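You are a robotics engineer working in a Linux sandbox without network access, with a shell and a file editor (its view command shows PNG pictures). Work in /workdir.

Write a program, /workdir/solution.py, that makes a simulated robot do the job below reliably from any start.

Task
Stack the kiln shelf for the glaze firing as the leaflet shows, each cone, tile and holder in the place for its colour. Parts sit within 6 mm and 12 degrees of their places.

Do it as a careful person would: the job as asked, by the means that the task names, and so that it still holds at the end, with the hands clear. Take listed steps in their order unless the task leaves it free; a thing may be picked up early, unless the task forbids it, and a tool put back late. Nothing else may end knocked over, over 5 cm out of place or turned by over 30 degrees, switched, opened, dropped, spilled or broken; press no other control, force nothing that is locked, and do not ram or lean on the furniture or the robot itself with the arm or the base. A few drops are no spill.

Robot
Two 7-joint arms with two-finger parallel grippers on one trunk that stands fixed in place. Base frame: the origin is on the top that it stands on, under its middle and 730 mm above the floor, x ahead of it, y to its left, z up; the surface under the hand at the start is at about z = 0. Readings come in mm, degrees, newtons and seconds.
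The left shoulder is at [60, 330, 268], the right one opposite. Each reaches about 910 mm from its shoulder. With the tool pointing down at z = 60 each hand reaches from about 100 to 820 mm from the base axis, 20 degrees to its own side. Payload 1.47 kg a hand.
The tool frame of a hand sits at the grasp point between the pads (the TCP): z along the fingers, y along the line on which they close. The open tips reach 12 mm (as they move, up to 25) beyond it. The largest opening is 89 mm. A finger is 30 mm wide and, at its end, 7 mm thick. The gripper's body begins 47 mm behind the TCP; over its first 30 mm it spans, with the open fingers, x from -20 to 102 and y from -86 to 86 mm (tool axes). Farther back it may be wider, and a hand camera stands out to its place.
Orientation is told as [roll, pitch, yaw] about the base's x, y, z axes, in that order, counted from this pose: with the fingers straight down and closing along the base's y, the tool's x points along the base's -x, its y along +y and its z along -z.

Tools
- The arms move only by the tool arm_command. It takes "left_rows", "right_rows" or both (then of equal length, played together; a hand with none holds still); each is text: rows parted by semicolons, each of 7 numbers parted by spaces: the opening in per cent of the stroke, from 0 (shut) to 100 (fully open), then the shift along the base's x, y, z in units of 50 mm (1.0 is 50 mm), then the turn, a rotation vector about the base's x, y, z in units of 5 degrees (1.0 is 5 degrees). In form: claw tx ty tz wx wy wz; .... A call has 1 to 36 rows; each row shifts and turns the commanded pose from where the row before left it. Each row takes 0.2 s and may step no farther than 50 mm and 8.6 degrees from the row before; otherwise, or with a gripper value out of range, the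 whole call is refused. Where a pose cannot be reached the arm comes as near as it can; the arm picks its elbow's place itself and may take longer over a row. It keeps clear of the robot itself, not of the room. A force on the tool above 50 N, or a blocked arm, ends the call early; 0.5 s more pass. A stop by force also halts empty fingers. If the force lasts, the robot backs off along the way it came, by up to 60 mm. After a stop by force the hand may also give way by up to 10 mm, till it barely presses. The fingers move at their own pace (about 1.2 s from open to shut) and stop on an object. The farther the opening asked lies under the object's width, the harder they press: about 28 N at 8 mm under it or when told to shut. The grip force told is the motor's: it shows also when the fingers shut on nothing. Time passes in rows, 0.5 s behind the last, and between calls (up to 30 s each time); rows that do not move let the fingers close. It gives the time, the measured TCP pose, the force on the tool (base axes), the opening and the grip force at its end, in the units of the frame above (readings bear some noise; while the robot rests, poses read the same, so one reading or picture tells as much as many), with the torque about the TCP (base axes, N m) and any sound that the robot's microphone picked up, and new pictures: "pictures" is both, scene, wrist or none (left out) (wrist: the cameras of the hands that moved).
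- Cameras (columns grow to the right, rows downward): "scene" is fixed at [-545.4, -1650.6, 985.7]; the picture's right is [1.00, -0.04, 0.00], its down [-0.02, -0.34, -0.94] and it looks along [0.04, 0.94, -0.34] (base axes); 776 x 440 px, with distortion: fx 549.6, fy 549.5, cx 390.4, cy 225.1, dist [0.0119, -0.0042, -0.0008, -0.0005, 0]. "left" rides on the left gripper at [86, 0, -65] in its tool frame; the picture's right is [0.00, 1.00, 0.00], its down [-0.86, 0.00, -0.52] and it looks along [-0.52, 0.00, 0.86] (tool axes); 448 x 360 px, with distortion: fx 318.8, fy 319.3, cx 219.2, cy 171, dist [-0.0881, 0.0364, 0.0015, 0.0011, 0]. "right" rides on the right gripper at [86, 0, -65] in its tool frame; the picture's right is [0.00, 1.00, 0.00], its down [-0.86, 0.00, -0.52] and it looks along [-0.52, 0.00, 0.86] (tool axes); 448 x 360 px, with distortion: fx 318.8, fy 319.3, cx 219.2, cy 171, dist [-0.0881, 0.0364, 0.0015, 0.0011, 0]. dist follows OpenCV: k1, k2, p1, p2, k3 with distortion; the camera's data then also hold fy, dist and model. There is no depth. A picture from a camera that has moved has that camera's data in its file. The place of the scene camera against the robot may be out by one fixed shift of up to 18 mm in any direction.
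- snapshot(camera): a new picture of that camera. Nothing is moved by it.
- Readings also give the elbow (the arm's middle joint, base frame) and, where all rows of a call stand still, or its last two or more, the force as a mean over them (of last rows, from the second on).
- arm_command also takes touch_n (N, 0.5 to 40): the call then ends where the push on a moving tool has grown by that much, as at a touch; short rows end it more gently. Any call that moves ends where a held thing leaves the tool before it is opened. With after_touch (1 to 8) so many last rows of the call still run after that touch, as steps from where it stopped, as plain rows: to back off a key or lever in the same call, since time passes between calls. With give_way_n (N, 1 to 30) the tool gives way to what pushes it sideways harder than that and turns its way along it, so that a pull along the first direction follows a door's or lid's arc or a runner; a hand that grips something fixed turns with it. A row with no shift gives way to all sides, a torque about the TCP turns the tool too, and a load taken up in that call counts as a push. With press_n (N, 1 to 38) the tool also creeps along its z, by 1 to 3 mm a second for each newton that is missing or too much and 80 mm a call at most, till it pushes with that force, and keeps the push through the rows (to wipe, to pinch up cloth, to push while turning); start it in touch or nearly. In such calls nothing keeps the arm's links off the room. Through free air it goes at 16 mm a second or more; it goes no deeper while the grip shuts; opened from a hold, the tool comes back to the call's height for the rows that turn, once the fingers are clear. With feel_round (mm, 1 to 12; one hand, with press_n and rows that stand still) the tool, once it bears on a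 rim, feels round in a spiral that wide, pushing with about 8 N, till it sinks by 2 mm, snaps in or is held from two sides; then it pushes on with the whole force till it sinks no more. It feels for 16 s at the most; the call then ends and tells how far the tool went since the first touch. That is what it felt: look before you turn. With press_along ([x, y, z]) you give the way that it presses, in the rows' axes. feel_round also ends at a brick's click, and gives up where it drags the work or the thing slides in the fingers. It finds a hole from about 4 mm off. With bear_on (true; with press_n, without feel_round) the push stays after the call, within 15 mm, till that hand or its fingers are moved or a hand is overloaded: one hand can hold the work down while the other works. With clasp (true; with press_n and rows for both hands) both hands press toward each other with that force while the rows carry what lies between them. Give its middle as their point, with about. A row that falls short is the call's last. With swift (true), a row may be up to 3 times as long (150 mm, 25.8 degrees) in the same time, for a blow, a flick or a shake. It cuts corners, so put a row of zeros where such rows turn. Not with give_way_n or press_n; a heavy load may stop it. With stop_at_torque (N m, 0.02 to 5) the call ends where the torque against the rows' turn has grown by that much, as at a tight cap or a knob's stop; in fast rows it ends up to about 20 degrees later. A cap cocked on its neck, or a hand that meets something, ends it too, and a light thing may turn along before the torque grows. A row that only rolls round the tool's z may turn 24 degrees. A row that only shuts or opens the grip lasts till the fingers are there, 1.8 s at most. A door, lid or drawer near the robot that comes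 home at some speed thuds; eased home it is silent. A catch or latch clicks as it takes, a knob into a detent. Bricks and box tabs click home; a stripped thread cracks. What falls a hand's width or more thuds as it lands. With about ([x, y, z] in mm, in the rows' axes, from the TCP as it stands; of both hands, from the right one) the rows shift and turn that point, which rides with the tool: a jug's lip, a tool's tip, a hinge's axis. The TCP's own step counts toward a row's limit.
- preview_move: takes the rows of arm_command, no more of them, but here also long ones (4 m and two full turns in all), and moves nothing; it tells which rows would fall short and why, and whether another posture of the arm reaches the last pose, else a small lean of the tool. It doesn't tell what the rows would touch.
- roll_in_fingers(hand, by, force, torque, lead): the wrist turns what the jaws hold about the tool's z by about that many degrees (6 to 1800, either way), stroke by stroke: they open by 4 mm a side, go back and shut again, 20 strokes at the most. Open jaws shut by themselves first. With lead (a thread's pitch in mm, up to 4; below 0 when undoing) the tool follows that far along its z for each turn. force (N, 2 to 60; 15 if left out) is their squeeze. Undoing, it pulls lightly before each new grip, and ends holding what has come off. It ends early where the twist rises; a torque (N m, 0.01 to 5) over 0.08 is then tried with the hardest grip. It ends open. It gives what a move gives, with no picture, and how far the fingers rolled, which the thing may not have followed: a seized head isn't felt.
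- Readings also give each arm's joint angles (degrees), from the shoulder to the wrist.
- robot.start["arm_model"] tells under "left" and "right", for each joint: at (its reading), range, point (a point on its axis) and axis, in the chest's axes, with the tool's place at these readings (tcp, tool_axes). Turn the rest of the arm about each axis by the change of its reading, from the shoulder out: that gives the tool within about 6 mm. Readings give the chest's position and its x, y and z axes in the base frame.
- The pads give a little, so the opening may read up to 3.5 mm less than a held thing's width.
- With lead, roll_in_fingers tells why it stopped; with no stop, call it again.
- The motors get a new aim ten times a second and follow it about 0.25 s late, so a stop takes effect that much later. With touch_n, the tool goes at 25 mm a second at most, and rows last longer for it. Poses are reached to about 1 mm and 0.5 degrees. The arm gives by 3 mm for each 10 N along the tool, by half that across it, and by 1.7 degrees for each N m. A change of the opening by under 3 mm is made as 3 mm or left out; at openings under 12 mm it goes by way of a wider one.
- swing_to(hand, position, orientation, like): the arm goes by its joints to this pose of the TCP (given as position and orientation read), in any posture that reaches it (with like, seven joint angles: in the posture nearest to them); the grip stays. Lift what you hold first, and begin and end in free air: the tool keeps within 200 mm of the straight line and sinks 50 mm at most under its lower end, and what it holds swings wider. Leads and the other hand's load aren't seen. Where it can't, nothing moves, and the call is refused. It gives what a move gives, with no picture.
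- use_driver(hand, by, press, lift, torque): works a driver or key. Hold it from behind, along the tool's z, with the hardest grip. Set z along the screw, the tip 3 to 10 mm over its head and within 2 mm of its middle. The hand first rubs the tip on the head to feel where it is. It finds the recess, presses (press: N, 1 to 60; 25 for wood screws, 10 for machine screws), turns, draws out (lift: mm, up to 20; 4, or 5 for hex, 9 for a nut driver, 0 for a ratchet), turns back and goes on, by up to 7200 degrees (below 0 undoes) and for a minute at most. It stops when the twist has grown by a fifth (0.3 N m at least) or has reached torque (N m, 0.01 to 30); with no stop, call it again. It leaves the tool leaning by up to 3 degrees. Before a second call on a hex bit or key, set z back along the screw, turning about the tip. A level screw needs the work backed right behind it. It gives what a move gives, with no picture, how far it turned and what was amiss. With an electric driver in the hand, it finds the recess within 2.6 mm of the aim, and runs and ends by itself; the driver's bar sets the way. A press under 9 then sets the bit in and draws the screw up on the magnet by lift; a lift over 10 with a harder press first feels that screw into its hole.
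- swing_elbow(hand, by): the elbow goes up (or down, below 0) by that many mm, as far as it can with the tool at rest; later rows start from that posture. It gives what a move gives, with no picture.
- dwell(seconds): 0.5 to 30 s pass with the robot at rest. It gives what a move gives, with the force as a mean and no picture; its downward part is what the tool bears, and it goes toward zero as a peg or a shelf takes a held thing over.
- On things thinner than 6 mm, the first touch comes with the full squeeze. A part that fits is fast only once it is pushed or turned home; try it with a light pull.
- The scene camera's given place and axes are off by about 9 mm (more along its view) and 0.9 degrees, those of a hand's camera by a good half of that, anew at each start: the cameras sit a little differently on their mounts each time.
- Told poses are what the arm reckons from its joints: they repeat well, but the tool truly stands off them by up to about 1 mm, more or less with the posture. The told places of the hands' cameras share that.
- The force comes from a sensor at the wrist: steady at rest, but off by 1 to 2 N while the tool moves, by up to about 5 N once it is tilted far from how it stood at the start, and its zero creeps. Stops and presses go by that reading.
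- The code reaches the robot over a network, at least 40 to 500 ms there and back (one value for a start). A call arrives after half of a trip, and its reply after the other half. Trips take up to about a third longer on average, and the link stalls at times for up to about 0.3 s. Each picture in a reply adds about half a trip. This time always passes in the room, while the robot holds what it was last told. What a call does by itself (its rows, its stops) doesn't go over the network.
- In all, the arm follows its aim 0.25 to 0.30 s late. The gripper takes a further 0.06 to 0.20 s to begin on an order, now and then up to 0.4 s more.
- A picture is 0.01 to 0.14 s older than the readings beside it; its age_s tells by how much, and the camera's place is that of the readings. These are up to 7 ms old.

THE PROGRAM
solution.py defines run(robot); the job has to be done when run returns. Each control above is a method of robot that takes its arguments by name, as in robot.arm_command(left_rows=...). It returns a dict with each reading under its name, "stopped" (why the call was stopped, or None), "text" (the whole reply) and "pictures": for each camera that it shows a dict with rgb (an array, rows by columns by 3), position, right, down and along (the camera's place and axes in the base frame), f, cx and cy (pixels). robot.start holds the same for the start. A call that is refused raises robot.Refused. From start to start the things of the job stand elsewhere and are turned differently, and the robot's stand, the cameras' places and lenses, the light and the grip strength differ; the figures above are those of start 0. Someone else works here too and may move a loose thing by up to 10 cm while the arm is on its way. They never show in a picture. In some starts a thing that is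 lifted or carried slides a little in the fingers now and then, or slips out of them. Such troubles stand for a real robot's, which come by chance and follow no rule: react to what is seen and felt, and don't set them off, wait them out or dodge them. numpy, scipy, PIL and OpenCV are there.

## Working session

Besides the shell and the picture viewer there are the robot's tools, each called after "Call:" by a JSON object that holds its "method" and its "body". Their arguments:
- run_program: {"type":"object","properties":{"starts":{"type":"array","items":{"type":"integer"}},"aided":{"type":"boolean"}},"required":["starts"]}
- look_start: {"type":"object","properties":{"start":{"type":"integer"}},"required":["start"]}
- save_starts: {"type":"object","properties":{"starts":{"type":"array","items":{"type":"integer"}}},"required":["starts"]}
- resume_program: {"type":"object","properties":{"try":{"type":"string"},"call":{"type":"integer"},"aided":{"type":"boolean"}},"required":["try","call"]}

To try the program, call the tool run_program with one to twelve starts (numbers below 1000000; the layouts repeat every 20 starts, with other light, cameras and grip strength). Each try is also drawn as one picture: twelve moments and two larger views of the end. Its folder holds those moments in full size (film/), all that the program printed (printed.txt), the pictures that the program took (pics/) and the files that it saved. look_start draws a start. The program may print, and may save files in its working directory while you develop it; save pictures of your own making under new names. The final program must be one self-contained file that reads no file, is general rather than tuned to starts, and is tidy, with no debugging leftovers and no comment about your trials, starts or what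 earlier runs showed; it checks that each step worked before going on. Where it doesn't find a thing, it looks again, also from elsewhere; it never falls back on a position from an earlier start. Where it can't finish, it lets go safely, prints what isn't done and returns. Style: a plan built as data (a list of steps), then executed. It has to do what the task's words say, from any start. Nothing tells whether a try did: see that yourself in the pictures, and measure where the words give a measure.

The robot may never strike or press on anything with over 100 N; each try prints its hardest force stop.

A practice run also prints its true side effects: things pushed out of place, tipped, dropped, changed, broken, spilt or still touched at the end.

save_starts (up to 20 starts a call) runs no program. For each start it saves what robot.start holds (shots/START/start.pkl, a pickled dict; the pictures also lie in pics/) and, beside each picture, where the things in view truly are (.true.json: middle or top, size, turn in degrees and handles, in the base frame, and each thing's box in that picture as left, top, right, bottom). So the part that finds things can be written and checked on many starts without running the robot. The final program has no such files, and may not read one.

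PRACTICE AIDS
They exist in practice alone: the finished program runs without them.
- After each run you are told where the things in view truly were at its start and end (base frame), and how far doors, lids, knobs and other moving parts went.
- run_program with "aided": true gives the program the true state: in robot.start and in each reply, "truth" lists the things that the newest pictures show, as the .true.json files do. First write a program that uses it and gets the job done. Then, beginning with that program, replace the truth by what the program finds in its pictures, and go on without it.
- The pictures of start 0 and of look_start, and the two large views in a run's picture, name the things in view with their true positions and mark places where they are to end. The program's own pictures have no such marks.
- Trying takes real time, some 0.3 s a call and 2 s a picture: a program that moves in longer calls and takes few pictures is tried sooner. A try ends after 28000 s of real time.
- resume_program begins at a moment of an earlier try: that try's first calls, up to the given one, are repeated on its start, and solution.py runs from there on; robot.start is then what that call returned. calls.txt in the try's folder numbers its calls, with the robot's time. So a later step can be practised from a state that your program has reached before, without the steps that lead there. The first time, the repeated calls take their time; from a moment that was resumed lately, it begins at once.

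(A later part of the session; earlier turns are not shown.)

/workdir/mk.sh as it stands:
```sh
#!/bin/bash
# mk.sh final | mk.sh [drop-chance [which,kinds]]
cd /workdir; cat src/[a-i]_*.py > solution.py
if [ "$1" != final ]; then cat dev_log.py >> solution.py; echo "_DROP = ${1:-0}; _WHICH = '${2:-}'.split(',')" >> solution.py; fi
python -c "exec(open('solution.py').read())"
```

Call:
{"method": "run_program", "body": {"starts": [2015,2008,2014], "aided": true}}

```text
start 2015: the program ran to its end; ended at 833 s after 272 calls; force stops 0; side effects: none; picture: runs/030_start2015/film.png
truly, at the start (base frame, mm): kiln prop middle [332.0, 83.0, 40.0], turned -108.0 degrees; narrow kiln bat middle [413.0, 140.0, 27.0], turned -90.0 degrees; test setter middle [144.0, 83.0, 21.0], turned -102.0 degrees; pink witness cone middle [188.0, -280.0, 45.0], turned -90.0 degrees; yellow witness cone middle [188.0, -340.0, 45.0], turned -90.0 degrees; white witness cone middle [188.0, -220.0, 45.0], turned -90.0 degrees; pale blue glaze tile middle [268.0, -315.0, 42.0], turned -90.0 degrees; unfired blue phone holder middle [353.0, -298.0, 32.0], turned 42.0 degrees; pale green glaze tile middle [268.0, -245.0, 42.0], turned -90.0 degrees; unfired green phone holder middle [290.0, -406.0, 30.0], turned -83.0 degrees; glaze load leaflet middle [578.0, 195.0, 133.0], turned -90.0 degrees; marked kiln shelf middle [303.0, -75.0, 18.0], turned -90.0 degrees; kiln load ware board middle [303.0, -75.0, 11.0], turned -90.0 degrees; stout former middle [378.0, -749.0, 21.0], turned -90.0 degrees; former rest middle [378.0, -770.0, 6.0], turned -90.0 degrees
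truly, at the end (base frame, mm): kiln prop middle [363.0, -153.0, 52.0], turned 90.0 degrees; kiln prop middle [364.0, 6.0, 52.0], turned 90.0 degrees; narrow kiln bat middle [364.0, -74.0, 84.0], turned -90.0 degrees; test setter middle [248.0, -74.0, 33.0], turned -90.0 degrees; pink witness cone middle [247.0, -6.0, 66.0], turned -90.0 degrees; yellow witness cone middle [248.0, -37.0, 66.0], turned -90.0 degrees; white witness cone middle [248.0, -68.0, 66.0], turned -90.0 degrees; pale blue glaze tile middle [249.0, -104.0, 61.0], turned -90.0 degrees; unfired blue phone holder middle [363.0, -74.0, 44.0], turned -90.0 degrees; pale green glaze tile middle [248.0, -137.0, 61.0], turned -89.0 degrees; unfired green phone holder middle [363.0, -75.0, 109.0], turned -90.0 degrees; stout former middle [378.0, -749.0, 21.0], turned -90.0 degrees; glaze load leaflet middle [578.0, 195.0, 133.0], turned -90.0 degrees
[272] The shelf is stacked.
[272] cpu 36 calls 272 troubles 1

start 2008: the program ran to its end; ended at 693 s after 275 calls; force stops 0; side effects: none; picture: runs/030_start2008/film.png
truly, at the start (base frame, mm): kiln prop middle [308.0, 120.0, 40.0], turned -90.0 degrees; kiln prop middle [349.0, 186.0, 40.0], turned -26.0 degrees; narrow kiln bat middle [413.0, 190.0, 27.0], turned -90.0 degrees; test setter middle [169.0, 136.0, 21.0], turned -5.0 degrees; pink witness cone middle [188.0, -230.0, 45.0], turned -90.0 degrees; yellow witness cone middle [188.0, -290.0, 45.0], turned -90.0 degrees; white witness cone middle [188.0, -170.0, 45.0], turned -90.0 degrees; pale blue glaze tile middle [268.0, -265.0, 42.0], turned -90.0 degrees; unfired blue phone holder middle [378.0, -186.0, 32.0], turned -90.0 degrees; pale green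 glaze tile middle [268.0, -195.0, 42.0], turned -90.0 degrees; unfired green phone holder middle [474.0, -165.0, 30.0], turned 80.0 degrees; marked kiln shelf middle [303.0, -25.0, 18.0], turned -90.0 degrees; kiln load ware board middle [303.0, -25.0, 11.0], turned -90.0 degrees; glaze load leaflet middle [578.0, 245.0, 133.0], turned -90.0 degrees
truly, at the end (base frame, mm): kiln prop middle [363.0, -105.0, 52.0], turned -90.0 degrees; kiln prop middle [363.0, 54.0, 52.0], turned -90.0 degrees; narrow kiln bat middle [363.0, -23.0, 84.0], turned 90.0 degrees; test setter middle [247.0, -25.0, 33.0], turned -91.0 degrees; pink witness cone middle [247.0, 43.0, 66.0], turned -90.0 degrees; yellow witness cone middle [248.0, 12.0, 66.0], turned -90.0 degrees; white witness cone middle [246.0, -19.0, 66.0], turned -91.0 degrees; pale blue glaze tile middle [247.0, -55.0, 61.0], turned -90.0 degrees; unfired blue phone holder middle [363.0, -24.0, 44.0], turned -90.0 degrees; pale green glaze tile middle [246.0, -88.0, 61.0], turned -90.0 degrees; unfired green phone holder middle [363.0, -23.0, 109.0], turned -89.0 degrees; stout former middle [378.0, -699.0, 21.0], turned -90.0 degrees; glaze load leaflet middle [578.0, 245.0, 133.0], turned -90.0 degrees; former rest middle [378.0, -720.0, 6.0], turned -90.0 degrees
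[275] The shelf is stacked.
[275] cpu 37 calls 275 troubles 0

start 2014: the program ran to its end; ended at 616 s after 239 calls; force stops 0; side effects: none; picture: runs/030_start2014/film.png
truly, at the start (base frame, mm): kiln prop middle [368.0, 188.0, 40.0], turned -80.0 degrees; kiln prop middle [370.0, 322.0, 40.0], turned -62.0 degrees; narrow kiln bat middle [463.0, 240.0, 27.0], turned -90.0 degrees; test setter middle [221.0, 223.0, 21.0], turned -26.0 degrees; pink witness cone middle [238.0, -180.0, 45.0], turned -90.0 degrees; white witness cone middle [238.0, -120.0, 45.0], turned -90.0 degrees; pale blue glaze tile middle [318.0, -215.0, 42.0], turned -90.0 degrees; unfired blue phone holder middle [195.0, -52.0, 32.0], turned 152.0 degrees; pale green glaze tile middle [318.0, -145.0, 42.0], turned -90.0 degrees; unfired green phone holder middle [525.0, -151.0, 30.0], turned 31.0 degrees; marked kiln shelf middle [353.0, 25.0, 18.0], turned -90.0 degrees; glaze load leaflet middle [628.0, 295.0, 133.0], turned -90.0 degrees; kiln load ware board middle [353.0, 25.0, 11.0], turned -90.0 degrees
truly, at the end (base frame, mm): kiln prop middle [413.0, -55.0, 52.0], turned -90.0 degrees; kiln prop middle [414.0, 106.0, 52.0], turned 90.0 degrees; narrow kiln bat middle [413.0, 26.0, 84.0], turned 90.0 degrees; test setter middle [299.0, 25.0, 33.0], turned -90.0 degrees; pink witness cone middle [299.0, 92.0, 66.0], turned -90.0 degrees; yellow witness cone middle [299.0, 61.0, 66.0], turned -90.0 degrees; white witness cone middle [299.0, 32.0, 66.0], turned -90.0 degrees; pale blue glaze tile middle [299.0, -5.0, 61.0], turned -90.0 degrees; unfired blue phone holder middle [414.0, 27.0, 44.0], turned -90.0 degrees; pale green glaze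 tile middle [300.0, -39.0, 61.0], turned -90.0 degrees; unfired green phone holder middle [414.0, 26.0, 109.0], turned -90.0 degrees; stout former middle [428.0, -649.0, 21.0], turned -90.0 degrees; former rest middle [428.0, -670.0, 6.0], turned -90.0 degrees; black tray middle [238.0, -725.0, 15.0], turned -90.0 degrees; glaze load leaflet middle [628.0, 295.0, 133.0], turned -90.0 degrees
[239] The shelf is stacked.
[239] cpu 30 calls 239 troubles 0
```

```bash
cd /workdir && md5sum solution.py old/final_a.py && grep -h "REOPENED\|review" runs/030_*/dev.txt | head -50; ls runs | tail -8; wc -l old/final_a.py; ls src
```

```text
00041b7b60a68d92d0dcd9871950889c  solution.py
ad9b6fe375a369d3c6a5066b855fd9cb  old/final_a.py
[72]   review bat True 0.86 err [-1.1  0.8 -0. ] 0.1 tilt 0/0
[92]   review green holder True 0.85 err [-0.6 -0.7 -0.8] -0.0 tilt 18/18
[114]   review blue tile True 0.71 err [ 0.1  0.5 -0. ] -0.5 tilt 0/0
[133]   review prop True 0.78 err [-1.3  2.1 -0.5] 0.5 tilt 0/0
[227]   review green tile True 0.75 err [-1.5 -0.3  0. ] -0.5 tilt 0/0
[247]   review white cone True 0.73 err [-0.4  0.   0.2] -0.1 tilt 0/0
[273]   review prop True 0.61 err [-0.   0.9 -0.5] 0.6 tilt 0/0
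[38]   review white cone True 0.81 err [-0.5 -0.   0. ] -1.4 tilt 0/0
[98]   review white cone True 0.35 err [-0.   0.8  0. ] 0.4 tilt 0/0
[136]   review prop True 0.72 err [-0.7 -2.  -0.4] 0.2 tilt 0/0
[175]   review prop True 0.76 err [ 0.2  0.4 -0.4] -0.0 tilt 0/0
[175]   review prop True 0.88 err [-0.1  1.4 -0.4] 0.1 tilt 0/0
[238]   review prop True 0.69 err [ 0.2 -0.6 -0.4] -0.7 tilt 0/0
[135]   review pink cone True 0.75 err [ 0.2 -2.7  0. ] -1.1 tilt 0/0
[161]   review pink cone True 0.79 err [0.8 0.5 0. ] -0.9 tilt 0/0
[180]   review prop True 0.81 err [-1.7  0.8 -0.4] -0.0 tilt 0/0
[180]   review pink cone True 0.75 err [-1.  -4.6  0. ] -6.2 tilt 0/0
[223]   review green tile True 0.66 err [ 0.7  0.8 -0. ] -0.4 tilt 0/0
[270]   review prop True 0.64 err [ 0.1  0.1 -0.4] -0.1 tilt 0/0
029_start2015
029_start2016
029_start2017
029_start2018
029_start2019
030_start2008
030_start2014
030_start2015
1870 old/final_a.py
a_geom.py
b_parts.py
c_vision.py
d_find.py
e_arm.py
f_world.py
g_look.py
h_work.py
i_plan.py
```

```bash
cd /workdir && ./mk.sh final && md5sum solution.py && cat runs/029_start2015/printed.txt | head -60; ls runs/029_start2015; ls runs/029_start2015/pics | wc -l
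```

```text
ad9b6fe375a369d3c6a5066b855fd9cb  solution.py
Trouble: the blue holder is not between the fingers
The shelf is stacked.
calls.txt
film
film.png
pics
printed.txt
solution.py
492
```

```bash
cd /workdir && cat src/g_look.py src/i_plan.py
```

```text
# ---------------------------------------------------------------- getting about and looking

SHELF_LOOKS = ((20, 15, 280), (90, 5, 270), (160, 20, 270), (225, 0, 270))      # yaw to the hand's side, pitch, distance
SIDE_LOOKS = ((0, 240, 180, 15, 370), (0, 240, 90, 25, 370), (30, 250, 50, 5, 350))     # x and y from the shelf first


class Lookout:
    """Moves the empty hands, and keeps track of what stands where by their cameras."""

    def __init__(self, robot):
        self.arms = [Arm(robot, name) for name in SIDES]
        self.world = None
        self.rounds = itertools.count()

    def way(self, arm, goal):
        """Poses for an empty hand, over all that is known and over any part that is not found yet."""
        relief, cloud = self.world.relief() if self.world else Relief(()), hand_cloud(STROKE)
        goal = raised(goal, max(0.0, 8 - relief.room(apply(goal, cloud))))
        return relief.widen(25, 85).passing([arm.aim] + arm.route([goal], 36, 8), cloud[::3], 20) + [goal]

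    def park(self, arm):
        """Takes an arm out of the way, and undoes the twist that its elbow gathers along straight lines."""
        rest = pose((300, 450 * arm.side, 330), tool_axes(150 * arm.side))
        if distance(arm.tool, rest) > 20:
            arm.move(*self.way(arm, rest))
            if arm.tool[2, 3] > 240 and (distance(arm.tool, rest) > 20 or abs(arm.joints[2]) + abs(arm.joints[4]) > 25):
                arm.swing(rest)

    def park_all(self, but=None):
        for arm in sorted(self.arms, key=lambda arm: arm.tool[2, 3]):
            if arm is not but:
                self.park(arm)

    def look_from(self, arm, tool):
        self.park_all(but=arm)
        arm.move(*self.way(arm, tool), opening=STROKE, picture=True)
        return arm.view()

    def views_of(self, point, away, count, pitch=8):
        """Views of a point from several sides, by whichever hand gets there; from new sides each time."""
        views, turn_by = [], wrap(17 * next(self.rounds), 60)
        for arm in sorted(self.arms, key=lambda arm: abs(np.linalg.norm((point - arm.shoulder)[:2]) - 360)):
            if len(views) < count:
                self.park_all()
            for winding in np.array((135, 50, 225, 305, 180, 95)) + turn_by:
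                tool = camera_pose(point, away, arm.bearing(pose(point)) + arm.side * winding, pitch)
                if len(views) < count and arm.strain(tool) < HOPELESS and arm.can_reach(tool):
                    views.append(self.look_from(arm, tool))
        return views

    def glances(self, arm, point):
        """Two views of a point by a hand that is near it."""
        winding = np.clip(arm.winding(arm.aim), 60, 300)
        return [self.look_from(arm, camera_pose(point, 240, arm.bearing(pose(point)) + arm.side * each, 8))
                for each in (winding, winding + np.copysign(90, 170 - winding))]

    def survey(self):
        """Finds the shelf, learns how the cameras sit, and finds the parts."""
        left, right = self.arms
        for arm, y in ((left, 0), (right, 0), (left, 200), (right, -200)):
            view = self.look_from(arm, camera_pose((330, y, 24), 470, 90 * arm.side, 25))
            rough = shelf_in(view, Floor((100, -450), (650, 450), 3.0))
            if rough is not None:
                break
        else:
            raise Trouble("the shelf is not to be seen")
        middle, views, shelves = np.r_[rough[:2, 3], BOARD_TOP + SHELF_THICK], [], []
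        turn_by = wrap(11 * next(self.rounds), 30)
        for arm in self.arms:
            own = [self.look_from(arm, camera_pose(middle, away, (yaw + turn_by) * arm.side, pitch))
                   for yaw, pitch, away in SHELF_LOOKS]
            sightings = [(view, shelf_in(view, Floor(middle - 140, middle + 140, 2.5))) for view in own]
            sightings = [(view, at) for view, at in sightings if at is not None]
            if len(sightings) < 2:
                raise Trouble(f"the {arm.name} camera does not show the shelf's marks")
            own += [self.look_from(arm, camera_pose(middle + (x, y * arm.side, 0), away, yaw * arm.side, pitch))
                    for x, y, yaw, pitch, away in SIDE_LOOKS]
            shelves.append(calibrate(arm.camera, own, sightings))
            views += own
        x, y = np.mean([shelf[:2, 3] for shelf in shelves], axis=0)
        self.world = World(upright(x, y, BOARD_TOP, np.mean([yaw_of(shelf) for shelf in shelves])),
                           [arm.shoulder for arm in self.arms])
        for part in self.world.parts:
            spread = TIPPED if part.kind in HOLDERS.values() else LEVEL
            part.pose = self.world.search(part, views, Floor(middle - (260, 420, 0), middle + (260, 420, 0), 2.5),
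                                          spread, part.kind.rests[:1])
        self.world.add_racks()

    def find(self, part):
        """Looks for a part round where it last was, and then all over the table. Gives the views."""
        part.last, part.pose, views = part.last if part.pose is None else part.pose, None, []
        if part.last is not None:
            near = apply(part.last, part.kind.middle) * (1, 1, 0.7)
            views = self.views_of(near, 290, 4)
            part.pose = self.world.search(part, views, Floor(near - 150, near + 150, 1.5),
                                          TIPPED, part.kind.rests, part.kind.leanings)
        if part.pose is None:
            middle = self.world.shelf.middle
            views += [view for y in (260, 0, -260) for view in self.views_of(middle + y * Y, 380, 3)]
            part.pose = self.world.search(part, views, Floor(middle - (300, 480, 0), middle + (300, 480, 0), 2.0),
                                          TIPPED, part.kind.rests)
        if part.pose is None:
            raise Trouble(f"the {part.kind.name} is not to be seen")
        return views

    def confirm(self, part, views, spread=LEVEL, least=LIKELY, unseen=0.0):
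        """Whether the views show the part about where it is thought to be; if so, its pose is made exact."""
        score, at = refit(part.kind, part.pose, views, self.world.standing(part), spread)
        if score is not None and score >= least:
            part.pose = at
        return (unseen if score is None else score) >= least

    def follow_shelf(self, views):
        """The shelf lies loose. If it has been pushed, what stands on it is taken to have gone along."""
        shelf, before, parts = self.world.shelf, self.world.shelf.pose, self.world.standing()
        if agreement(SHELF, before, views, parts, 1.0) < FAIR:
            views = self.views_of(shelf.middle, 340, 4)
            results = locate(SHELF, pose(BOARD_TOP * Z), views, Floor(shelf.middle - 240, shelf.middle + 240, 2.5), LEVEL, parts)
            results.append((max(LIKELY, agreement(SHELF, before, views, parts)) + 0.1, before))
            _, shelf.pose = max(results, key=lambda result: result[0] - angle_between(result[1], before) / 200)
            for part in parts:
                if np.abs(apply(inverse(before), part.middle)[:2]).max() < 95:
                    part.pose = shelf.pose @ inverse(before) @ part.pose

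    def review(self, views, *but):
        """Checks the things that these views show, and looks again for those that are not as thought."""
        self.follow_shelf(views)
        for part in self.world.standing(*but):
            if not self.confirm(part, views, NUDGED, DOUBTFUL, unseen=1.0):
                self.find(part)


# ---------------------------------------------------------------- the leaflet's steps


@dataclass(eq=False)
class Step:
    """Bring a part of this kind to a spot, given in the axes of the shelf or of the setter."""
    words: str
    kind: Kind
    base: Kind
    spot: tuple

    def place(self, world):
        if self.base is SHELF:
            return Place(world.shelf, pose(self.spot))
        return Place(world.all(self.base)[0], pose(self.spot - self.kind.sunk * Z), self.kind.sunk)

    def miss(self, world, part):
        """How far a part is from this step's place, as a share of what the task allows."""
        place = self.place(world)
        if part.kind is not self.kind or part.pose is None or place.base.pose is None:
            return np.inf
        goal = min((spun.pose for spun in place.spins(self.kind)), key=lambda at: angle_between(at, part.pose))
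        middle, *corners = np.linalg.norm(apply(part.pose - goal, [self.kind.middle, *self.kind.shape.corners]), axis=1)
        return max(middle / 6, angle_between(part.pose, goal) / 12, max(corners) / 9)

    def done(self, world, within=0.8):
        return any(self.miss(world, part) < within for part in world.parts)


BAT_UNDERSIDE = SHELF_THICK + PROP_HEIGHT
PLAN = [
    Step("stand the right prop on its mark", PROP, SHELF, (BRIDGE_X, -PROP_Y, SHELF_THICK)),
    Step("stand the left prop on its mark", PROP, SHELF, (BRIDGE_X, PROP_Y, SHELF_THICK)),
    Step("set the blue holder between the props", HOLDERS["blue"], SHELF, (BRIDGE_X, 0, SHELF_THICK)),
    Step("lay the bat on the props", BAT, SHELF, (BRIDGE_X, 0, BAT_UNDERSIDE)),
    Step("set the green holder on the bat", HOLDERS["green"], SHELF, (BRIDGE_X, 0, BAT_UNDERSIDE + BAT_THICK)),
    Step("put the setter on its mark", SETTER, SHELF, (SETTER_X, 0, SHELF_THICK)),
    *(Step(f"stand the {colour} cone in its socket", CONES[colour], SETTER, (0, SOCKET_Y[colour], SETTER_HEIGHT))
      for colour in ("yellow", "pink", "white")),
    *(Step(f"stand the {colour} tile in its slot", TILES[colour], SETTER, (0, SLOT_Y[colour], SETTER_HEIGHT))
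      for colour in ("blue", "green")),
]
MOST_TURNS, MOST_MOVES, MOST_TROUBLES_IN_A_ROW = 50, 8, 8


def open_steps(world):
    return [step for step in PLAN if world is None or not step.done(world)]


def carry_out(worker, step):
    """Works on a step till its part sits well within what is allowed, or has been moved three times."""
    world, moves = worker.world, 0
    for _ in range(MOST_MOVES):
        place = step.place(world)
        spare = [part for part in world.all(step.kind) if all(other.miss(world, part) > 1 for other in PLAN if other is not step)]
        moves += worker.advance(sorted(spare, key=lambda part: distance(part.pose, place.pose)), place) in spare
        if moves == 3 or step.done(world, 0.55) or any(PLAN.index(other) < PLAN.index(step) for other in open_steps(world)):
            return


def take_turn(worker):
    """Does what is due next. Gives whether a last look round has shown the whole job done."""
    if worker.world is None:
        worker.survey()
    worker.free_hands()
    worker.find_missing()
    steps = open_steps(worker.world)
    if steps:
        carry_out(worker, steps[0])
        return False
    worker.review(worker.views_of(worker.world.shelf.middle + 40 * Z, 300, 4, pitch=-10))
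    return not open_steps(worker.world)


def run(robot):
    worker, troubles = Worker(robot), 0
    for _ in range(MOST_TURNS):
        try:
            if take_turn(worker):
                break
            troubles = 0
        except Exception as trouble:       # whatever went wrong, the next turn frees the hands and looks again
            print(f"Trouble: {trouble}")
            troubles += 1
            if troubles == MOST_TROUBLES_IN_A_ROW:
                break
    with contextlib.suppress(Trouble, robot.Refused):
        if worker.world:
            worker.free_hands()
        worker.park_all()
    for step in open_steps(worker.world):
        print(f"Not done: {step.words}")
    if not open_steps(worker.world):
        print("The shelf is stacked.")
```

```bash
cd /workdir && cat rl.py | head -60; cat mk.sh; head -20 runs/029_start2015/calls.txt | cut -c1-250; wc -l runs/029_start2015/calls.txt; ls runs/029_start2015/pics | head -20
```

```text
import glob,pickle,time,sys
import numpy as np
np.set_printoptions(suppress=True,precision=2,linewidth=200)
exec(''.join(open(f).read() for f in sorted(glob.glob('/workdir/src/[a-i]_*.py'))))
from PIL import Image
KINDS={k.name:k for k in [SHELF,PROP,BAT,SETTER,*HOLDERS.values(),*CONES.values(),*TILES.values()]}
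def kind_of(n):
    for w, k in (('prop', PROP), ('bat', BAT), ('setter', SETTER), ('shelf', SHELF)):
        if w in n: return k
    for D, k in ((HOLDERS, 'holder'), (CONES, 'cone'), (TILES, 'tile')):
        if k in n: return ([v for c, v in D.items() if c in n] + [None])[0]
def true_pose(t):
    k=kind_of(t['name']); return upright(*t['centre'],t['yaw']+90)@pose(-k.middle)
class Run:
    def __init__(s,R):
        s.start,s.L=pickle.load(open(f'/workdir/runs/{R}/log.pkl','rb'))
        c,s.E=pickle.load(open(f'/workdir/runs/{R}/est.pkl','rb'))
        s.cams={h:Camera(*v) for h,v in c.items()}
    def view(s,i):
        while not s.L[i-1][2].get('pictures'): i-=1
        r=s.L[i-1][2]; h=list(r['pictures'])[0]; ro,p,y=r[h+'_orientation']
        v=View(r['pictures'][h],s.cams[h],pose(r[h+'_position'],tool_axes(y,p,ro)),r[h+'_gripper_width']); v.truth=r.get('truth',[]); v.i=i
        return v
    def est(s,i): return [(KINDS[n],p) for j,n,p in s.E if j==i]
def true(v,kind): return [true_pose(t) for t in v.truth if kind_of(t['name']) is kind]
def draw(view,items,k=2,blockers=()):
    im=cv2.resize(view.rgb.astype('u1'),None,fx=k,fy=k,interpolation=cv2.INTER_CUBIC)
    for kind,at in items:
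        t=trace(view,kind,at,2,blockers)
        if t is None: continue
        for p,f,o in zip(t.pixels,t.found,t.offsets):
            cv2.circle(im,tuple(int(round(v)) for v in (p+.5)*k-.5),1,(0,255,0) if f and abs(o)<kind.slack*t.zoom else (255,0,0),-1)
    cv2.putText(im,str(view.i),(3,14),0,0.5,(255,0,255),1)
    return im
def montage(ims,cols,out='pics/a.png'):
    ims=list(ims)
    while len(ims)%cols: ims.append(ims[0]*0)
    Image.fromarray(np.vstack([np.hstack(ims[i:i+cols]) for i in range(0,len(ims),cols)])).save(out)
if __name__=='__main__':
    R=Run(sys.argv[1])
    montage([draw(R.view(int(i)),R.est(int(i)),float(sys.argv[3])) for i in sys.argv[4:]],int(sys.argv[2]))
#!/bin/bash
# mk.sh final | mk.sh [drop-chance [which,kinds]]
cd /workdir; cat src/[a-i]_*.py > solution.py
if [ "$1" != final ]; then cat dev_log.py >> solution.py; echo "_DROP = ${1:-0}; _WHICH = '${2:-}'.split(',')" >> solution.py; fi
python -c "exec(open('solution.py').read())"
1 6.6 s arm_command
2 11.3 s arm_command
3 16.4 s arm_command
4 20.9 s arm_command
5 24.9 s arm_command
6 29.2 s arm_command
7 33.0 s arm_command
8 37.5 s arm_command
9 40.9 s arm_command
10 45.6 s arm_command
11 47.9 s swing_to
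12 53.4 s arm_command
13 57.3 s arm_command
14 61.3 s arm_command
15 65.4 s arm_command
16 69.7 s arm_command
17 74.3 s arm_command
18 77.8 s arm_command
19 94.4 s arm_command
20 96.5 s swing_to
460 runs/029_start2015/calls.txt
000_left.json
000_left.png
000_right.json
000_right.png
000_scene.json
000_scene.png
003_left.json
003_left.png
004_left.json
004_left.png
006_left.json
006_left.png
007_left.json
007_left.png
009_left.json
009_left.png
010_left.json
010_left.png
012_left.json
012_left.png
```

```bash
cd /workdir && cat src/h_work.py
```

```text
# ---------------------------------------------------------------- taking, carrying and putting down

CARRY_GAP = 20.0                # how high a part is carried over what lies under its way
LEG = 8                         # poses of a way between two looks at the load
SQUEEZE = 8.0                   # how far under a part's width the jaws are asked to shut
PROBES = ((0, 0, 0), (0, 0, 0), (2, 2, 0), (-2, -2, 0))     # where the feeling for a socket begins, try by try


def vantage(tool, kind):
    """A pose over a grip from which the camera has the whole part in sight."""
    return shifted(tool, (50 + kind.radius) * way_up(tool) + 0.3 * kind.radius * tool[:3, 0] * (1, 1, 0))


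def squared(part_in_tool, grip):
    """A part's pose in the tool's axes once the jaws have centred it and turned it square to them."""
    across = part_in_tool[:3, :3] @ grip.hold.across
    square = Rotation.align_vectors([np.sign(across[1]) * Y], [across])[0].as_matrix()
    at = turned(part_in_tool, square, grip.pinch)
    return shifted(at, -apply(at, grip.pinch)[1] * Y)


def fit_in_jaws(kind, at, pinch, view, blockers, height_known):
    """Refits a held part, which may have slid down between the pads and swung about them.

    Gives the agreement, the pose and whether it has slid. Edges across the picture count most, as a slide moves those.
    """
    across, down = view.tool[:3, 1], -way_up(view.tool)
    pads = pose(pinch, np.column_stack([np.cross(across, down), across, down]))

    def fitted(swung, sunk, spread):
        start = pads @ pose(rotation=turn(Y, swung)) @ pose(sunk * Z) @ inverse(pads) @ at
        moved = fit(kind.shaded, start, [view], spread, (4, 3, 2), blockers, pivot=pads)
        seen = trace(view, kind.shaded, moved, 2, blockers)
        weights = seen.lengths * (0.15 + np.abs(seen.normals[:, 1])) if seen else np.zeros(1)
        return (weights @ seen.met(kind) / (weights.sum() + 2) if seen else 0.0), moved

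    score, near = fitted(0, 0, (0.7, 0.5, 0.3, 0.2, 0.8, 0.2))
    if score < SURE:
        slides = [fitted(swung, sunk, (0.7, 0.5, 0.3 if height_known else 3, 0.2, 3, 0.2))
                  for swung in (0, -8, 8, -16, 16, -24, 24) for sunk in ((0,) if height_known else range(0, 31, 4))]
        per_degree = 0.025 if kind.shape.rounded.any() else 0.01        # a roll looks much the same when it has swung
        far_score, far = max(slides, key=lambda slide: slide[0] - per_degree * angle_between(slide[1], at))
        if far_score - per_degree * angle_between(far, at) > max(score + 0.1, LIKELY):
            return far_score, far, True
    return score, near, False


class Worker(Lookout):
    """Brings parts to places."""

    def __init__(self, robot):
        super().__init__(robot)
        self.shunned = []       # arms and tool poses with which a try went wrong
        self.to_clear = []      # parts that are to be put on a free place, the last first
        self.made_way = set()   # pairs of a part and a neighbour that has been moved for its sake

    # ---- choosing what to do

    def reaches(self, grip):
        start, end, kind = grip.part.pose @ grip.frame, grip.place.pose @ grip.frame, grip.part.kind
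        return grip.arm.can_reach(vantage(start, kind), start, raised(start, 40), raised(end, 60), end, raised(end, 90))

    def grips_aside(self, part, relief):
        """Grips that bring a part to a free place, standing or at least no farther from that than it is."""
        lying = [rest for rest in part.kind.rests[1:] if tilt_of(rest) < tilt_of(part.pose) - 45]
        lying += [part.kind.levelled(part.pose)] * int(tilt_of(part.pose) > 45)
        turns = [turn(Z, yaw) @ at[:3, :3] for at in [pose()] + lying for yaw in range(0, 360, 45)]
        stops = self.world.free_places(part, turns, self.to_clear[:-1])
        options = [grip for stop in stops for grip in itertools.islice(grips(relief, self.arms, part, stop, self.shunned), 2)]
        return sorted(options, key=lambda grip: grip.cost + tilt_of(grip.place.pose) / 3)

    def routes(self, part, place, moves, relief):
        """Chains of so many grips that bring a part to a place by way of free ones; the better ones first."""
        if moves == 1:
            return ([grip] for grip in grips(relief, self.arms, part, place, self.shunned))
        firsts = self.grips_aside(part, relief)[:None if moves == 2 else 12]
        chains = ([first] + rest for first in firsts
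                  for rest in itertools.islice(self.routes(Thing(part.kind, first.place.pose), place, moves - 1, relief), 2))
        return sorted(chains if moves == 2 else itertools.islice(chains, 8), key=lambda chain: sum(grip.cost for grip in chain))

    def first_in_reach(self, chains):
        reaches = functools.lru_cache(maxsize=None)(self.reaches)
        return next((chain[0] for chain in itertools.islice(chains, 30) if all(map(reaches, chain))), None)

    def grip_to_clear(self):
        """A grip that puts the next part aside, or first what lies on it or keeps the hand from it."""
        while True:
            part = self.to_clear[-1]
            others = self.world.in_the_way(part.kind, part.pose, part)
            grip = not others and self.first_in_reach([grip] for grip in self.grips_aside(part, self.world.relief(part)))
            if grip:
                return grip
            others = others or [other for other in self.world.neighbours(part) if (part, other) not in self.made_way]
            other = next((other for other in others if other not in self.to_clear), None)
            if other is None:
                self.to_clear.clear()
                raise Trouble(f"no hand gets at the {part.kind.name}")
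            self.to_clear.append(other)
            self.made_way.add((part, other))

    def next_grip(self, parts, place):
        """A grip that brings one of these parts toward a place, or makes way for that."""
        world, part = self.world, parts[0]
        hindering = world.in_the_way(part.kind, part.pose, part) + world.in_the_way(part.kind, place.pose, part)
        if self.to_clear in ([], [part]):
            self.to_clear.clear()
            for moves, each in itertools.product(() if hindering else (1, 2, 3), parts):
                grip = self.first_in_reach(self.routes(each, place, moves, world.relief(each)))
                if grip:
                    return grip
            self.to_clear.append((hindering or parts)[0])
        return self.grip_to_clear()

    def advance(self, parts, place):
        """Makes one move toward having one of these parts at a place. Gives the part that was moved."""
        self.park_all()
        grip = self.next_grip(parts, place)
        arm, part = grip.arm, grip.part
        self.shunned.append((arm, part.pose @ grip.frame))
        self.reach_for(grip)
        self.take(grip)
        self.carry(arm, grip.place)
        self.put(arm, grip.place)
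        self.shunned.pop()
        self.to_clear = [other for other in self.to_clear if other is not part]
        views = self.glances(arm, part.middle)
        if not self.confirm(part, views):
            self.find(part)
        self.review(views, part)
        return part

    # ---- taking

    def reach_for(self, grip):
        """Brings the open jaws round the part, and checks on the way that it still is where it was."""
        arm, part, planned = grip.arm, grip.part, grip.part.pose
        view = self.look_from(arm, vantage(planned @ grip.frame, part.kind))
        if not self.confirm(part, [view]):
            self.lose(part, "is not where it was")
        if distance(part.pose, planned) > 5 or angle_between(part.pose, planned) > 6:
            raise Trouble(f"the {part.kind.name} has been shifted")
        low, high = part.kind.span(part.pose)
        thin, tool = high - low < 8, part.pose @ grip.frame
        arm.move(opening=grip.taking)
        arm.go(shifted(tool, (high - low + 12) * way_up(tool)))
        arm.move(raised(tool, 3 * thin), step=5, touch_n=3, picture=True)
        views, others, kind = [arm.view()], self.world.standing(part), part.kind.shaded
        at = fit(kind, part.pose, views, (1.5, 1.5, 0.5, 0.3, 0.3, 2), (4, 2, 2), others)
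        if (distance(arm.tool, tool) > 3 + 3 * thin or distance(at, part.pose) > 4
                or agreement(kind, at, views, others, 1.0) < DOUBTFUL):
            self.lose(part, "is not between the fingers")
        if thin and arm.move(raised(tool, -4), step=1, touch_n=3):
            arm.go(raised(arm.aim, 0.5 - tool[2, 2] * (tip_reach(grip.hold.width) - tip_reach(grip.taking))))

    def lose(self, part, why):
        part.last, part.pose = part.pose, None
        raise Trouble(f"the {part.kind.name} {why}")

    def take(self, grip):
        arm, part = grip.arm, grip.part
        arm.move(opening=max(0.0, grip.hold.width - SQUEEZE))
        if not arm.holds(grip.hold.width):
            arm.move(opening=grip.taking)
            self.lose(part, "is not in the jaws as it should be")
        arm.seat = arm.load_at = squared(inverse(arm.tool) @ part.pose, grip)
        arm.grip, part.pose = grip, None
        arm.go(raised(arm.aim, CARRY_GAP), step=5, picture=True)
        self.see_load(arm)

    def see_load(self, arm, height_known=False):
        """Checks that the part is still held, and finds how it sits in the fingers. Gives whether it has slid."""
        grip, view, kind = arm.grip, arm.view(), arm.grip.part.kind
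        if not arm.holds(grip.hold.width):
            raise Trouble(f"the {kind.name} has left the fingers")
        score, seen, slid = fit_in_jaws(kind, view.tool @ arm.seat, apply(view.tool @ inverse(grip.frame), grip.pinch),
                                        view, self.world.standing(), height_known)
        if score < DOUBTFUL:
            raise Trouble(f"the {kind.name} does not sit in the fingers as it did")
        arm.load_at = inverse(view.tool) @ seen
        if slid:
            arm.seat = arm.load_at
        if angle_between(arm.load_at, inverse(grip.frame)) > 12:
            raise Trouble(f"the {kind.name} has swung round in the fingers")
        return slid

    # ---- carrying

    def low_way(self, arm, place, gap):
        """Tool poses that take the load to over a place. The way stays low, and goes round things where that is not far."""
        start, end, part = arm.aim, place.pose @ inverse(arm.load_at), arm.grip.part
        cloud = thinned(np.vstack([apply(arm.load_at, part.shape.cloud), hand_cloud(arm.grip.hold.width)]), 8)
        relief, direct, ways = self.world.relief().widen(12), distance(start, end), []
        bends = Floor(self.world.shelf.middle - (175, 300, 0), self.world.shelf.middle + (176, 301, 0), 50).xy.reshape(-1, 2)
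        for bend in [end[:2, 3], *bends]:
            corners = np.array([start[:2, 3], bend, end[:2, 3]])
            along = np.r_[0, np.cumsum(np.linalg.norm(np.diff(corners, axis=0), axis=1) + 1e-3)]
            if along[-1] < 1.4 * direct + 30:
                line = [start] + arm.route([end], 14 * (direct + 1e-3) / along[-1], 5)
                xs, ys = (np.interp(np.linspace(0, along[-1], len(line)), along, values) for values in corners.T)
                way = relief.passing([pose((x, y, 0), at[:3, :3]) for x, y, at in zip(xs, ys, line)], cloud, gap)
                height = np.mean([at[2, 3] for at in way]) - min(start[2, 3], end[2, 3])
                ways.append((along[-1] * height / 20 + 15 * max(arm.strain(at) for at in way[::4]), way))
        for _, way in sorted(ways, key=lambda each: each[0])[:8]:
            if arm.can_reach(*way[:-1:4], way[-1], end):
                return way + [raised(end, place.sunk + gap)]
        raise Trouble(f"the {arm.name} arm cannot carry the {part.kind.name} there")

    def carry_along(self, arm, way):
        """Follows a way leg by leg, with a look at the load after each. Gives whether it neither touched nor slid."""
        for leg in np.array_split(way, np.ceil(len(way) / LEG)):
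            touched = arm.move(*leg, step=16, swivel=6, touch_n=3, picture=True)
            if touched:
                arm.go(raised(arm.aim, 8), step=4, picture=True)
            if self.see_load(arm) or touched:
                return False
        return True

    def carry(self, arm, place):
        for tries in range(5):
            if self.carry_along(arm, self.low_way(arm, place, CARRY_GAP + 5 * tries)):
                return
        raise Trouble(f"the {arm.grip.part.kind.name} keeps catching on something")

    # ---- putting down

    def line_up(self, arm, place, probe):
        """Brings the load to just over its place by what the camera shows. Gives whether it touched on the way."""
        for tries in range(5):
            self.see_load(arm)
            if place.sunk:
                others = self.world.standing(place.base) + [Thing(arm.grip.part.kind, arm.load, 1.0)]
                place.base.pose = fit(place.base.kind, place.base.pose, [arm.view()], (2, 2, 0.1, 0.01, 0.01, 1),
                                      (5, 3, 2, 2), others)
            if self.world.relief().room(apply(place.pose @ inverse(arm.load_at), hand_cloud(arm.grip.hold.width))) < -4:
                raise Trouble(f"the {arm.grip.part.kind.name} has slid too far in the fingers")
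            aim = raised(place.pose @ pose(probe), place.sunk + 4)
            if distance(arm.load, aim) < 1 + tries and angle_between(arm.load, aim) < 1.2 + tries / 2:
                return False
            if arm.move(aim @ inverse(arm.load_at), step=3, swivel=2, touch_n=3, picture=True):
                return True
        raise Trouble(f"the {arm.name} arm cannot line the {arm.grip.part.kind.name} up")

    def put(self, arm, place):
        """Lowers the load till it touches, and lets go once it sits right. A socket is felt for round about."""
        name = arm.grip.part.kind.name
        for tries, probe in enumerate(PROBES if place.sunk else np.zeros((3, 3))):
            if not (self.line_up(arm, place, probe)
                    or arm.move(raised(arm.aim, -place.sunk - 14), step=1.2, touch_n=2.5, picture=True)):
                raise Trouble(f"the {name} found nothing to stand on")
            touched = arm.load[2, 3]
            if place.sunk and touched - place.pose[2, 3] > 3:
                arm.move(raised(arm.aim, -place.sunk - 3), step=1.2, touch_n=3, picture=True)
                if touched - arm.load[2, 3] < 3:
                    arm.feel_round()
            short = arm.load[2, 3] - place.pose[2, 3]
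            if place.sunk and (short < 0.5 * place.sunk or touched - arm.load[2, 3] > 0.6 * place.sunk):
                return self.let_go(arm, place.pose)
            if short > place.sunk + 1.5 or not place.sunk:
                self.see_load(arm)
                if abs(arm.load[2, 3] - place.pose[2, 3] - place.sunk) > 6:
                    raise Trouble(f"the {name} touches at the wrong height")
                arm.seat = arm.load_at = inverse(arm.tool) @ raised(arm.load, place.pose[2, 3] + place.sunk - arm.load[2, 3])
                self.see_load(arm, height_known=True)
            if not place.sunk and (tries == 2 or distance(arm.load, place.pose) < 2 and angle_between(arm.load, place.pose) < 4):
                return self.let_go(arm, pose(arm.load[:3, 3], place.pose[:3, :3]))
            arm.go(raised(arm.aim, 4), step=3, picture=True)
        raise Trouble(f"the {name} does not go into its socket")

    def let_go(self, arm, at):
        grip, arm.grip = arm.grip, None
        grip.part.pose = at
        arm.move(opening=grip.leaving)
        self.withdraw(arm)

    def withdraw(self, arm):
        """Lifts an empty hand till it can open wide."""
        need = 12 - self.world.relief().widen(4, 60).room(apply(arm.aim, np.vstack([hand_cloud(STROKE), hand_cloud(20)])))
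        if need > 0:
            arm.move(shifted(arm.aim, need * way_up(arm.aim)), step=12)

    # ---- when something went wrong

    def put_away(self, arm):
        """Takes the load, well clear of things, to over a free place, if the hand reaches one."""
        grip, relief, kind = arm.grip, self.world.relief(), arm.grip.part.kind
        turns = [turn(Z, yaw) @ at[:3, :3] for yaw in (0, 45, -45, 90, -90) for at in (kind.levelled(arm.load), grip.place.pose)]
        free = (place for place in self.world.free_places(Thing(kind, arm.load), turns)
                if relief.room(apply(place.pose @ inverse(arm.load_at), hand_cloud(grip.leaving))) > -1)
        for place in itertools.islice(free, 4):
            with contextlib.suppress(Trouble):
                if arm.pinches:
                    return arm.go(*self.low_way(arm, place, 2 * CARRY_GAP), step=16, swivel=6, touch_n=4)

    def free_hands(self):
        """Leaves both hands empty and lifted. What was in one is set down gently, and counts as missing."""
        for arm in self.arms:
            if arm.grip:
                arm.move()
                if arm.holds(arm.grip.hold.width):
                    self.put_away(arm)
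                with contextlib.suppress(Trouble):
                    if arm.pinches:
                        arm.move(raised(arm.aim, -arm.grip.part.kind.span(arm.load)[0]), step=2, touch_n=2.5)
                grip, arm.grip = arm.grip, None
                grip.part.last = arm.load
                arm.move(opening=grip.leaving)
            self.withdraw(arm)

    def find_missing(self):
        for part in self.world.parts:
            if part.pose is None:
                self.review(self.find(part), part)
```

```bash
cd /workdir && cat mo.py; ls runs/029_start2015/pics/*.png | wc -l; ls runs/029_start2015/pics | grep png | tr '\n' ' ' | cut -c1-3500; cat runs/029_start2015/pics/012_left.json
```

```text
import glob,sys,numpy as np,cv2
from PIL import Image
run,a,b,k,sc,cols=sys.argv[1],*map(int,sys.argv[2:5]),float(sys.argv[5]),int(sys.argv[6])
fs=[f for f in sorted(glob.glob(f'runs/{run}/pics/*.png')) if 'scene' not in f and a<=int(f.split('/')[-1][:3])<=b][::k]
ims=[]
for f in fs:
    im=cv2.resize(np.asarray(Image.open(f).convert('RGB')),None,fx=sc,fy=sc,interpolation=cv2.INTER_AREA)
    cv2.putText(im,f.split('/')[-1][:5],(2,11),0,0.4,(255,0,255),1); ims.append(im)
while len(ims)%cols: ims.append(ims[0]*0)
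Image.fromarray(np.vstack([np.hstack(ims[i:i+cols]) for i in range(0,len(ims),cols)])).save('pics/a.png'); print(len(fs))
246
000_left.png 000_right.png 000_scene.png 003_left.png 004_left.png 006_left.png 007_left.png 009_left.png 010_left.png 012_left.png 013_left.png 018_right.png 020_right.png 021_right.png 023_right.png 024_right.png 026_right.png 027_right.png 033_right.png 037_right.png 040_right.png 042_right.png 044_right.png 045_right.png 047_right.png 048_right.png 050_right.png 051_right.png 055_right.png 056_right.png 061_left.png 065_left.png 068_left.png 070_left.png 071_left.png 073_left.png 074_left.png 075_left.png 079_left.png 080_left.png 084_right.png 087_right.png 092_right.png 094_right.png 097_right.png 099_right.png 103_right.png 106_right.png 108_right.png 111_right.png 112_right.png 113_right.png 115_right.png 116_right.png 117_right.png 121_right.png 122_right.png 126_left.png 130_left.png 132_left.png 134_left.png 136_left.png 137_left.png 138_left.png 139_left.png 143_left.png 144_left.png 148_right.png 152_right.png 154_right.png 156_right.png 157_right.png 159_right.png 160_right.png 161_right.png 162_right.png 166_right.png 167_right.png 171_right.png 175_right.png 177_right.png 179_right.png 180_right.png 181_right.png 182_right.png 184_right.png 187_right.png 188_right.png 191_right.png 195_right.png 197_right.png 199_right.png 200_right.png 201_right.png 202_right.png 204_right.png 207_right.png 208_right.png 211_right.png 213_right.png 215_right.png 218_right.png 221_right.png 224_right.png 226_right.png 228_right.png 230_right.png 231_right.png 232_right.png 233_right.png 236_right.png 237_right.png 241_right.png 244_right.png 246_right.png 248_right.png 249_right.png 250_right.png 251_right.png 253_right.png 256_right.png 257_right.png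 261_right.png 264_right.png 266_right.png 269_right.png 270_right.png 271_right.png 272_right.png 273_right.png 276_right.png 277_right.png 290_right.png 293_right.png 295_right.png 297_right.png 298_right.png 299_right.png 300_right.png 302_right.png 305_right.png 306_right.png 309_right.png 311_right.png 313_right.png 315_right.png 319_right.png 322_right.png 324_right.png 326_right.png 327_right.png 328_right.png 329_right.png 330_right.png 331_right.png 335_right.png 336_right.png 342_right.png 345_right.png 347_right.png 349_right.png 350_right.png 352_right.png 353_right.png 354_right.png 355_right.png 358_right.png 359_right.png 363_right.png 366_right.png 369_right.png 371_right.png 372_right.png 373_right.png 374_right.png 375_right.png 378_right.png 379_right.png 382_right.png 384_right.png 386_right.png 389_right.png 392_left.png 395_left.png 397_left.png 399_left.png 400_left.png 401_left.png 402_left.png 403_left.png 407_left.png 408_left.png 411_left.png 414_left.png 416_left.png 418_left.png 419_left.png 420_left.png 421_left.png 422_left.png 425_left.png 426_left.png 431_right.png 434_right.png 436_right.png 438_right.png 439_right.png 440_right.png 441_right.png 442_right.png 445_right.png 446_right.png 451_left.png 454_left.png 456_left.png 458_left.png 459_left.png 460_left.png 461_left.png 462_left.png 463_left.png 466_left.png 467_left.png 472_right.png 475_right.png 477_right.png 479_right.png 480_right.png 481_right.png 482_right.png 483_right.png 486_right.png 487_right.png 490_right.png 493_right.png 496_right.png 498_right.png 499_right.png 500_right.png 501_right.png 504_right.png 505_right.png 508_right.png 510_right.png 512_right.png 514_right.png 
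{"position": [302.8, 125.8, 391.1], "right": [-1.0, -0.0026, 0.0014], "down": [-0.0024, 0.9942, 0.108], "along": [-0.0017, 0.108, -0.9942], "f": 318.8, "cx": 219.2, "cy": 171.0, "fy": 319.3, "dist": [-0.0881, 0.0364, 0.0015, 0.0011, 0], "model": "radial", "age_s": 0.113}
```

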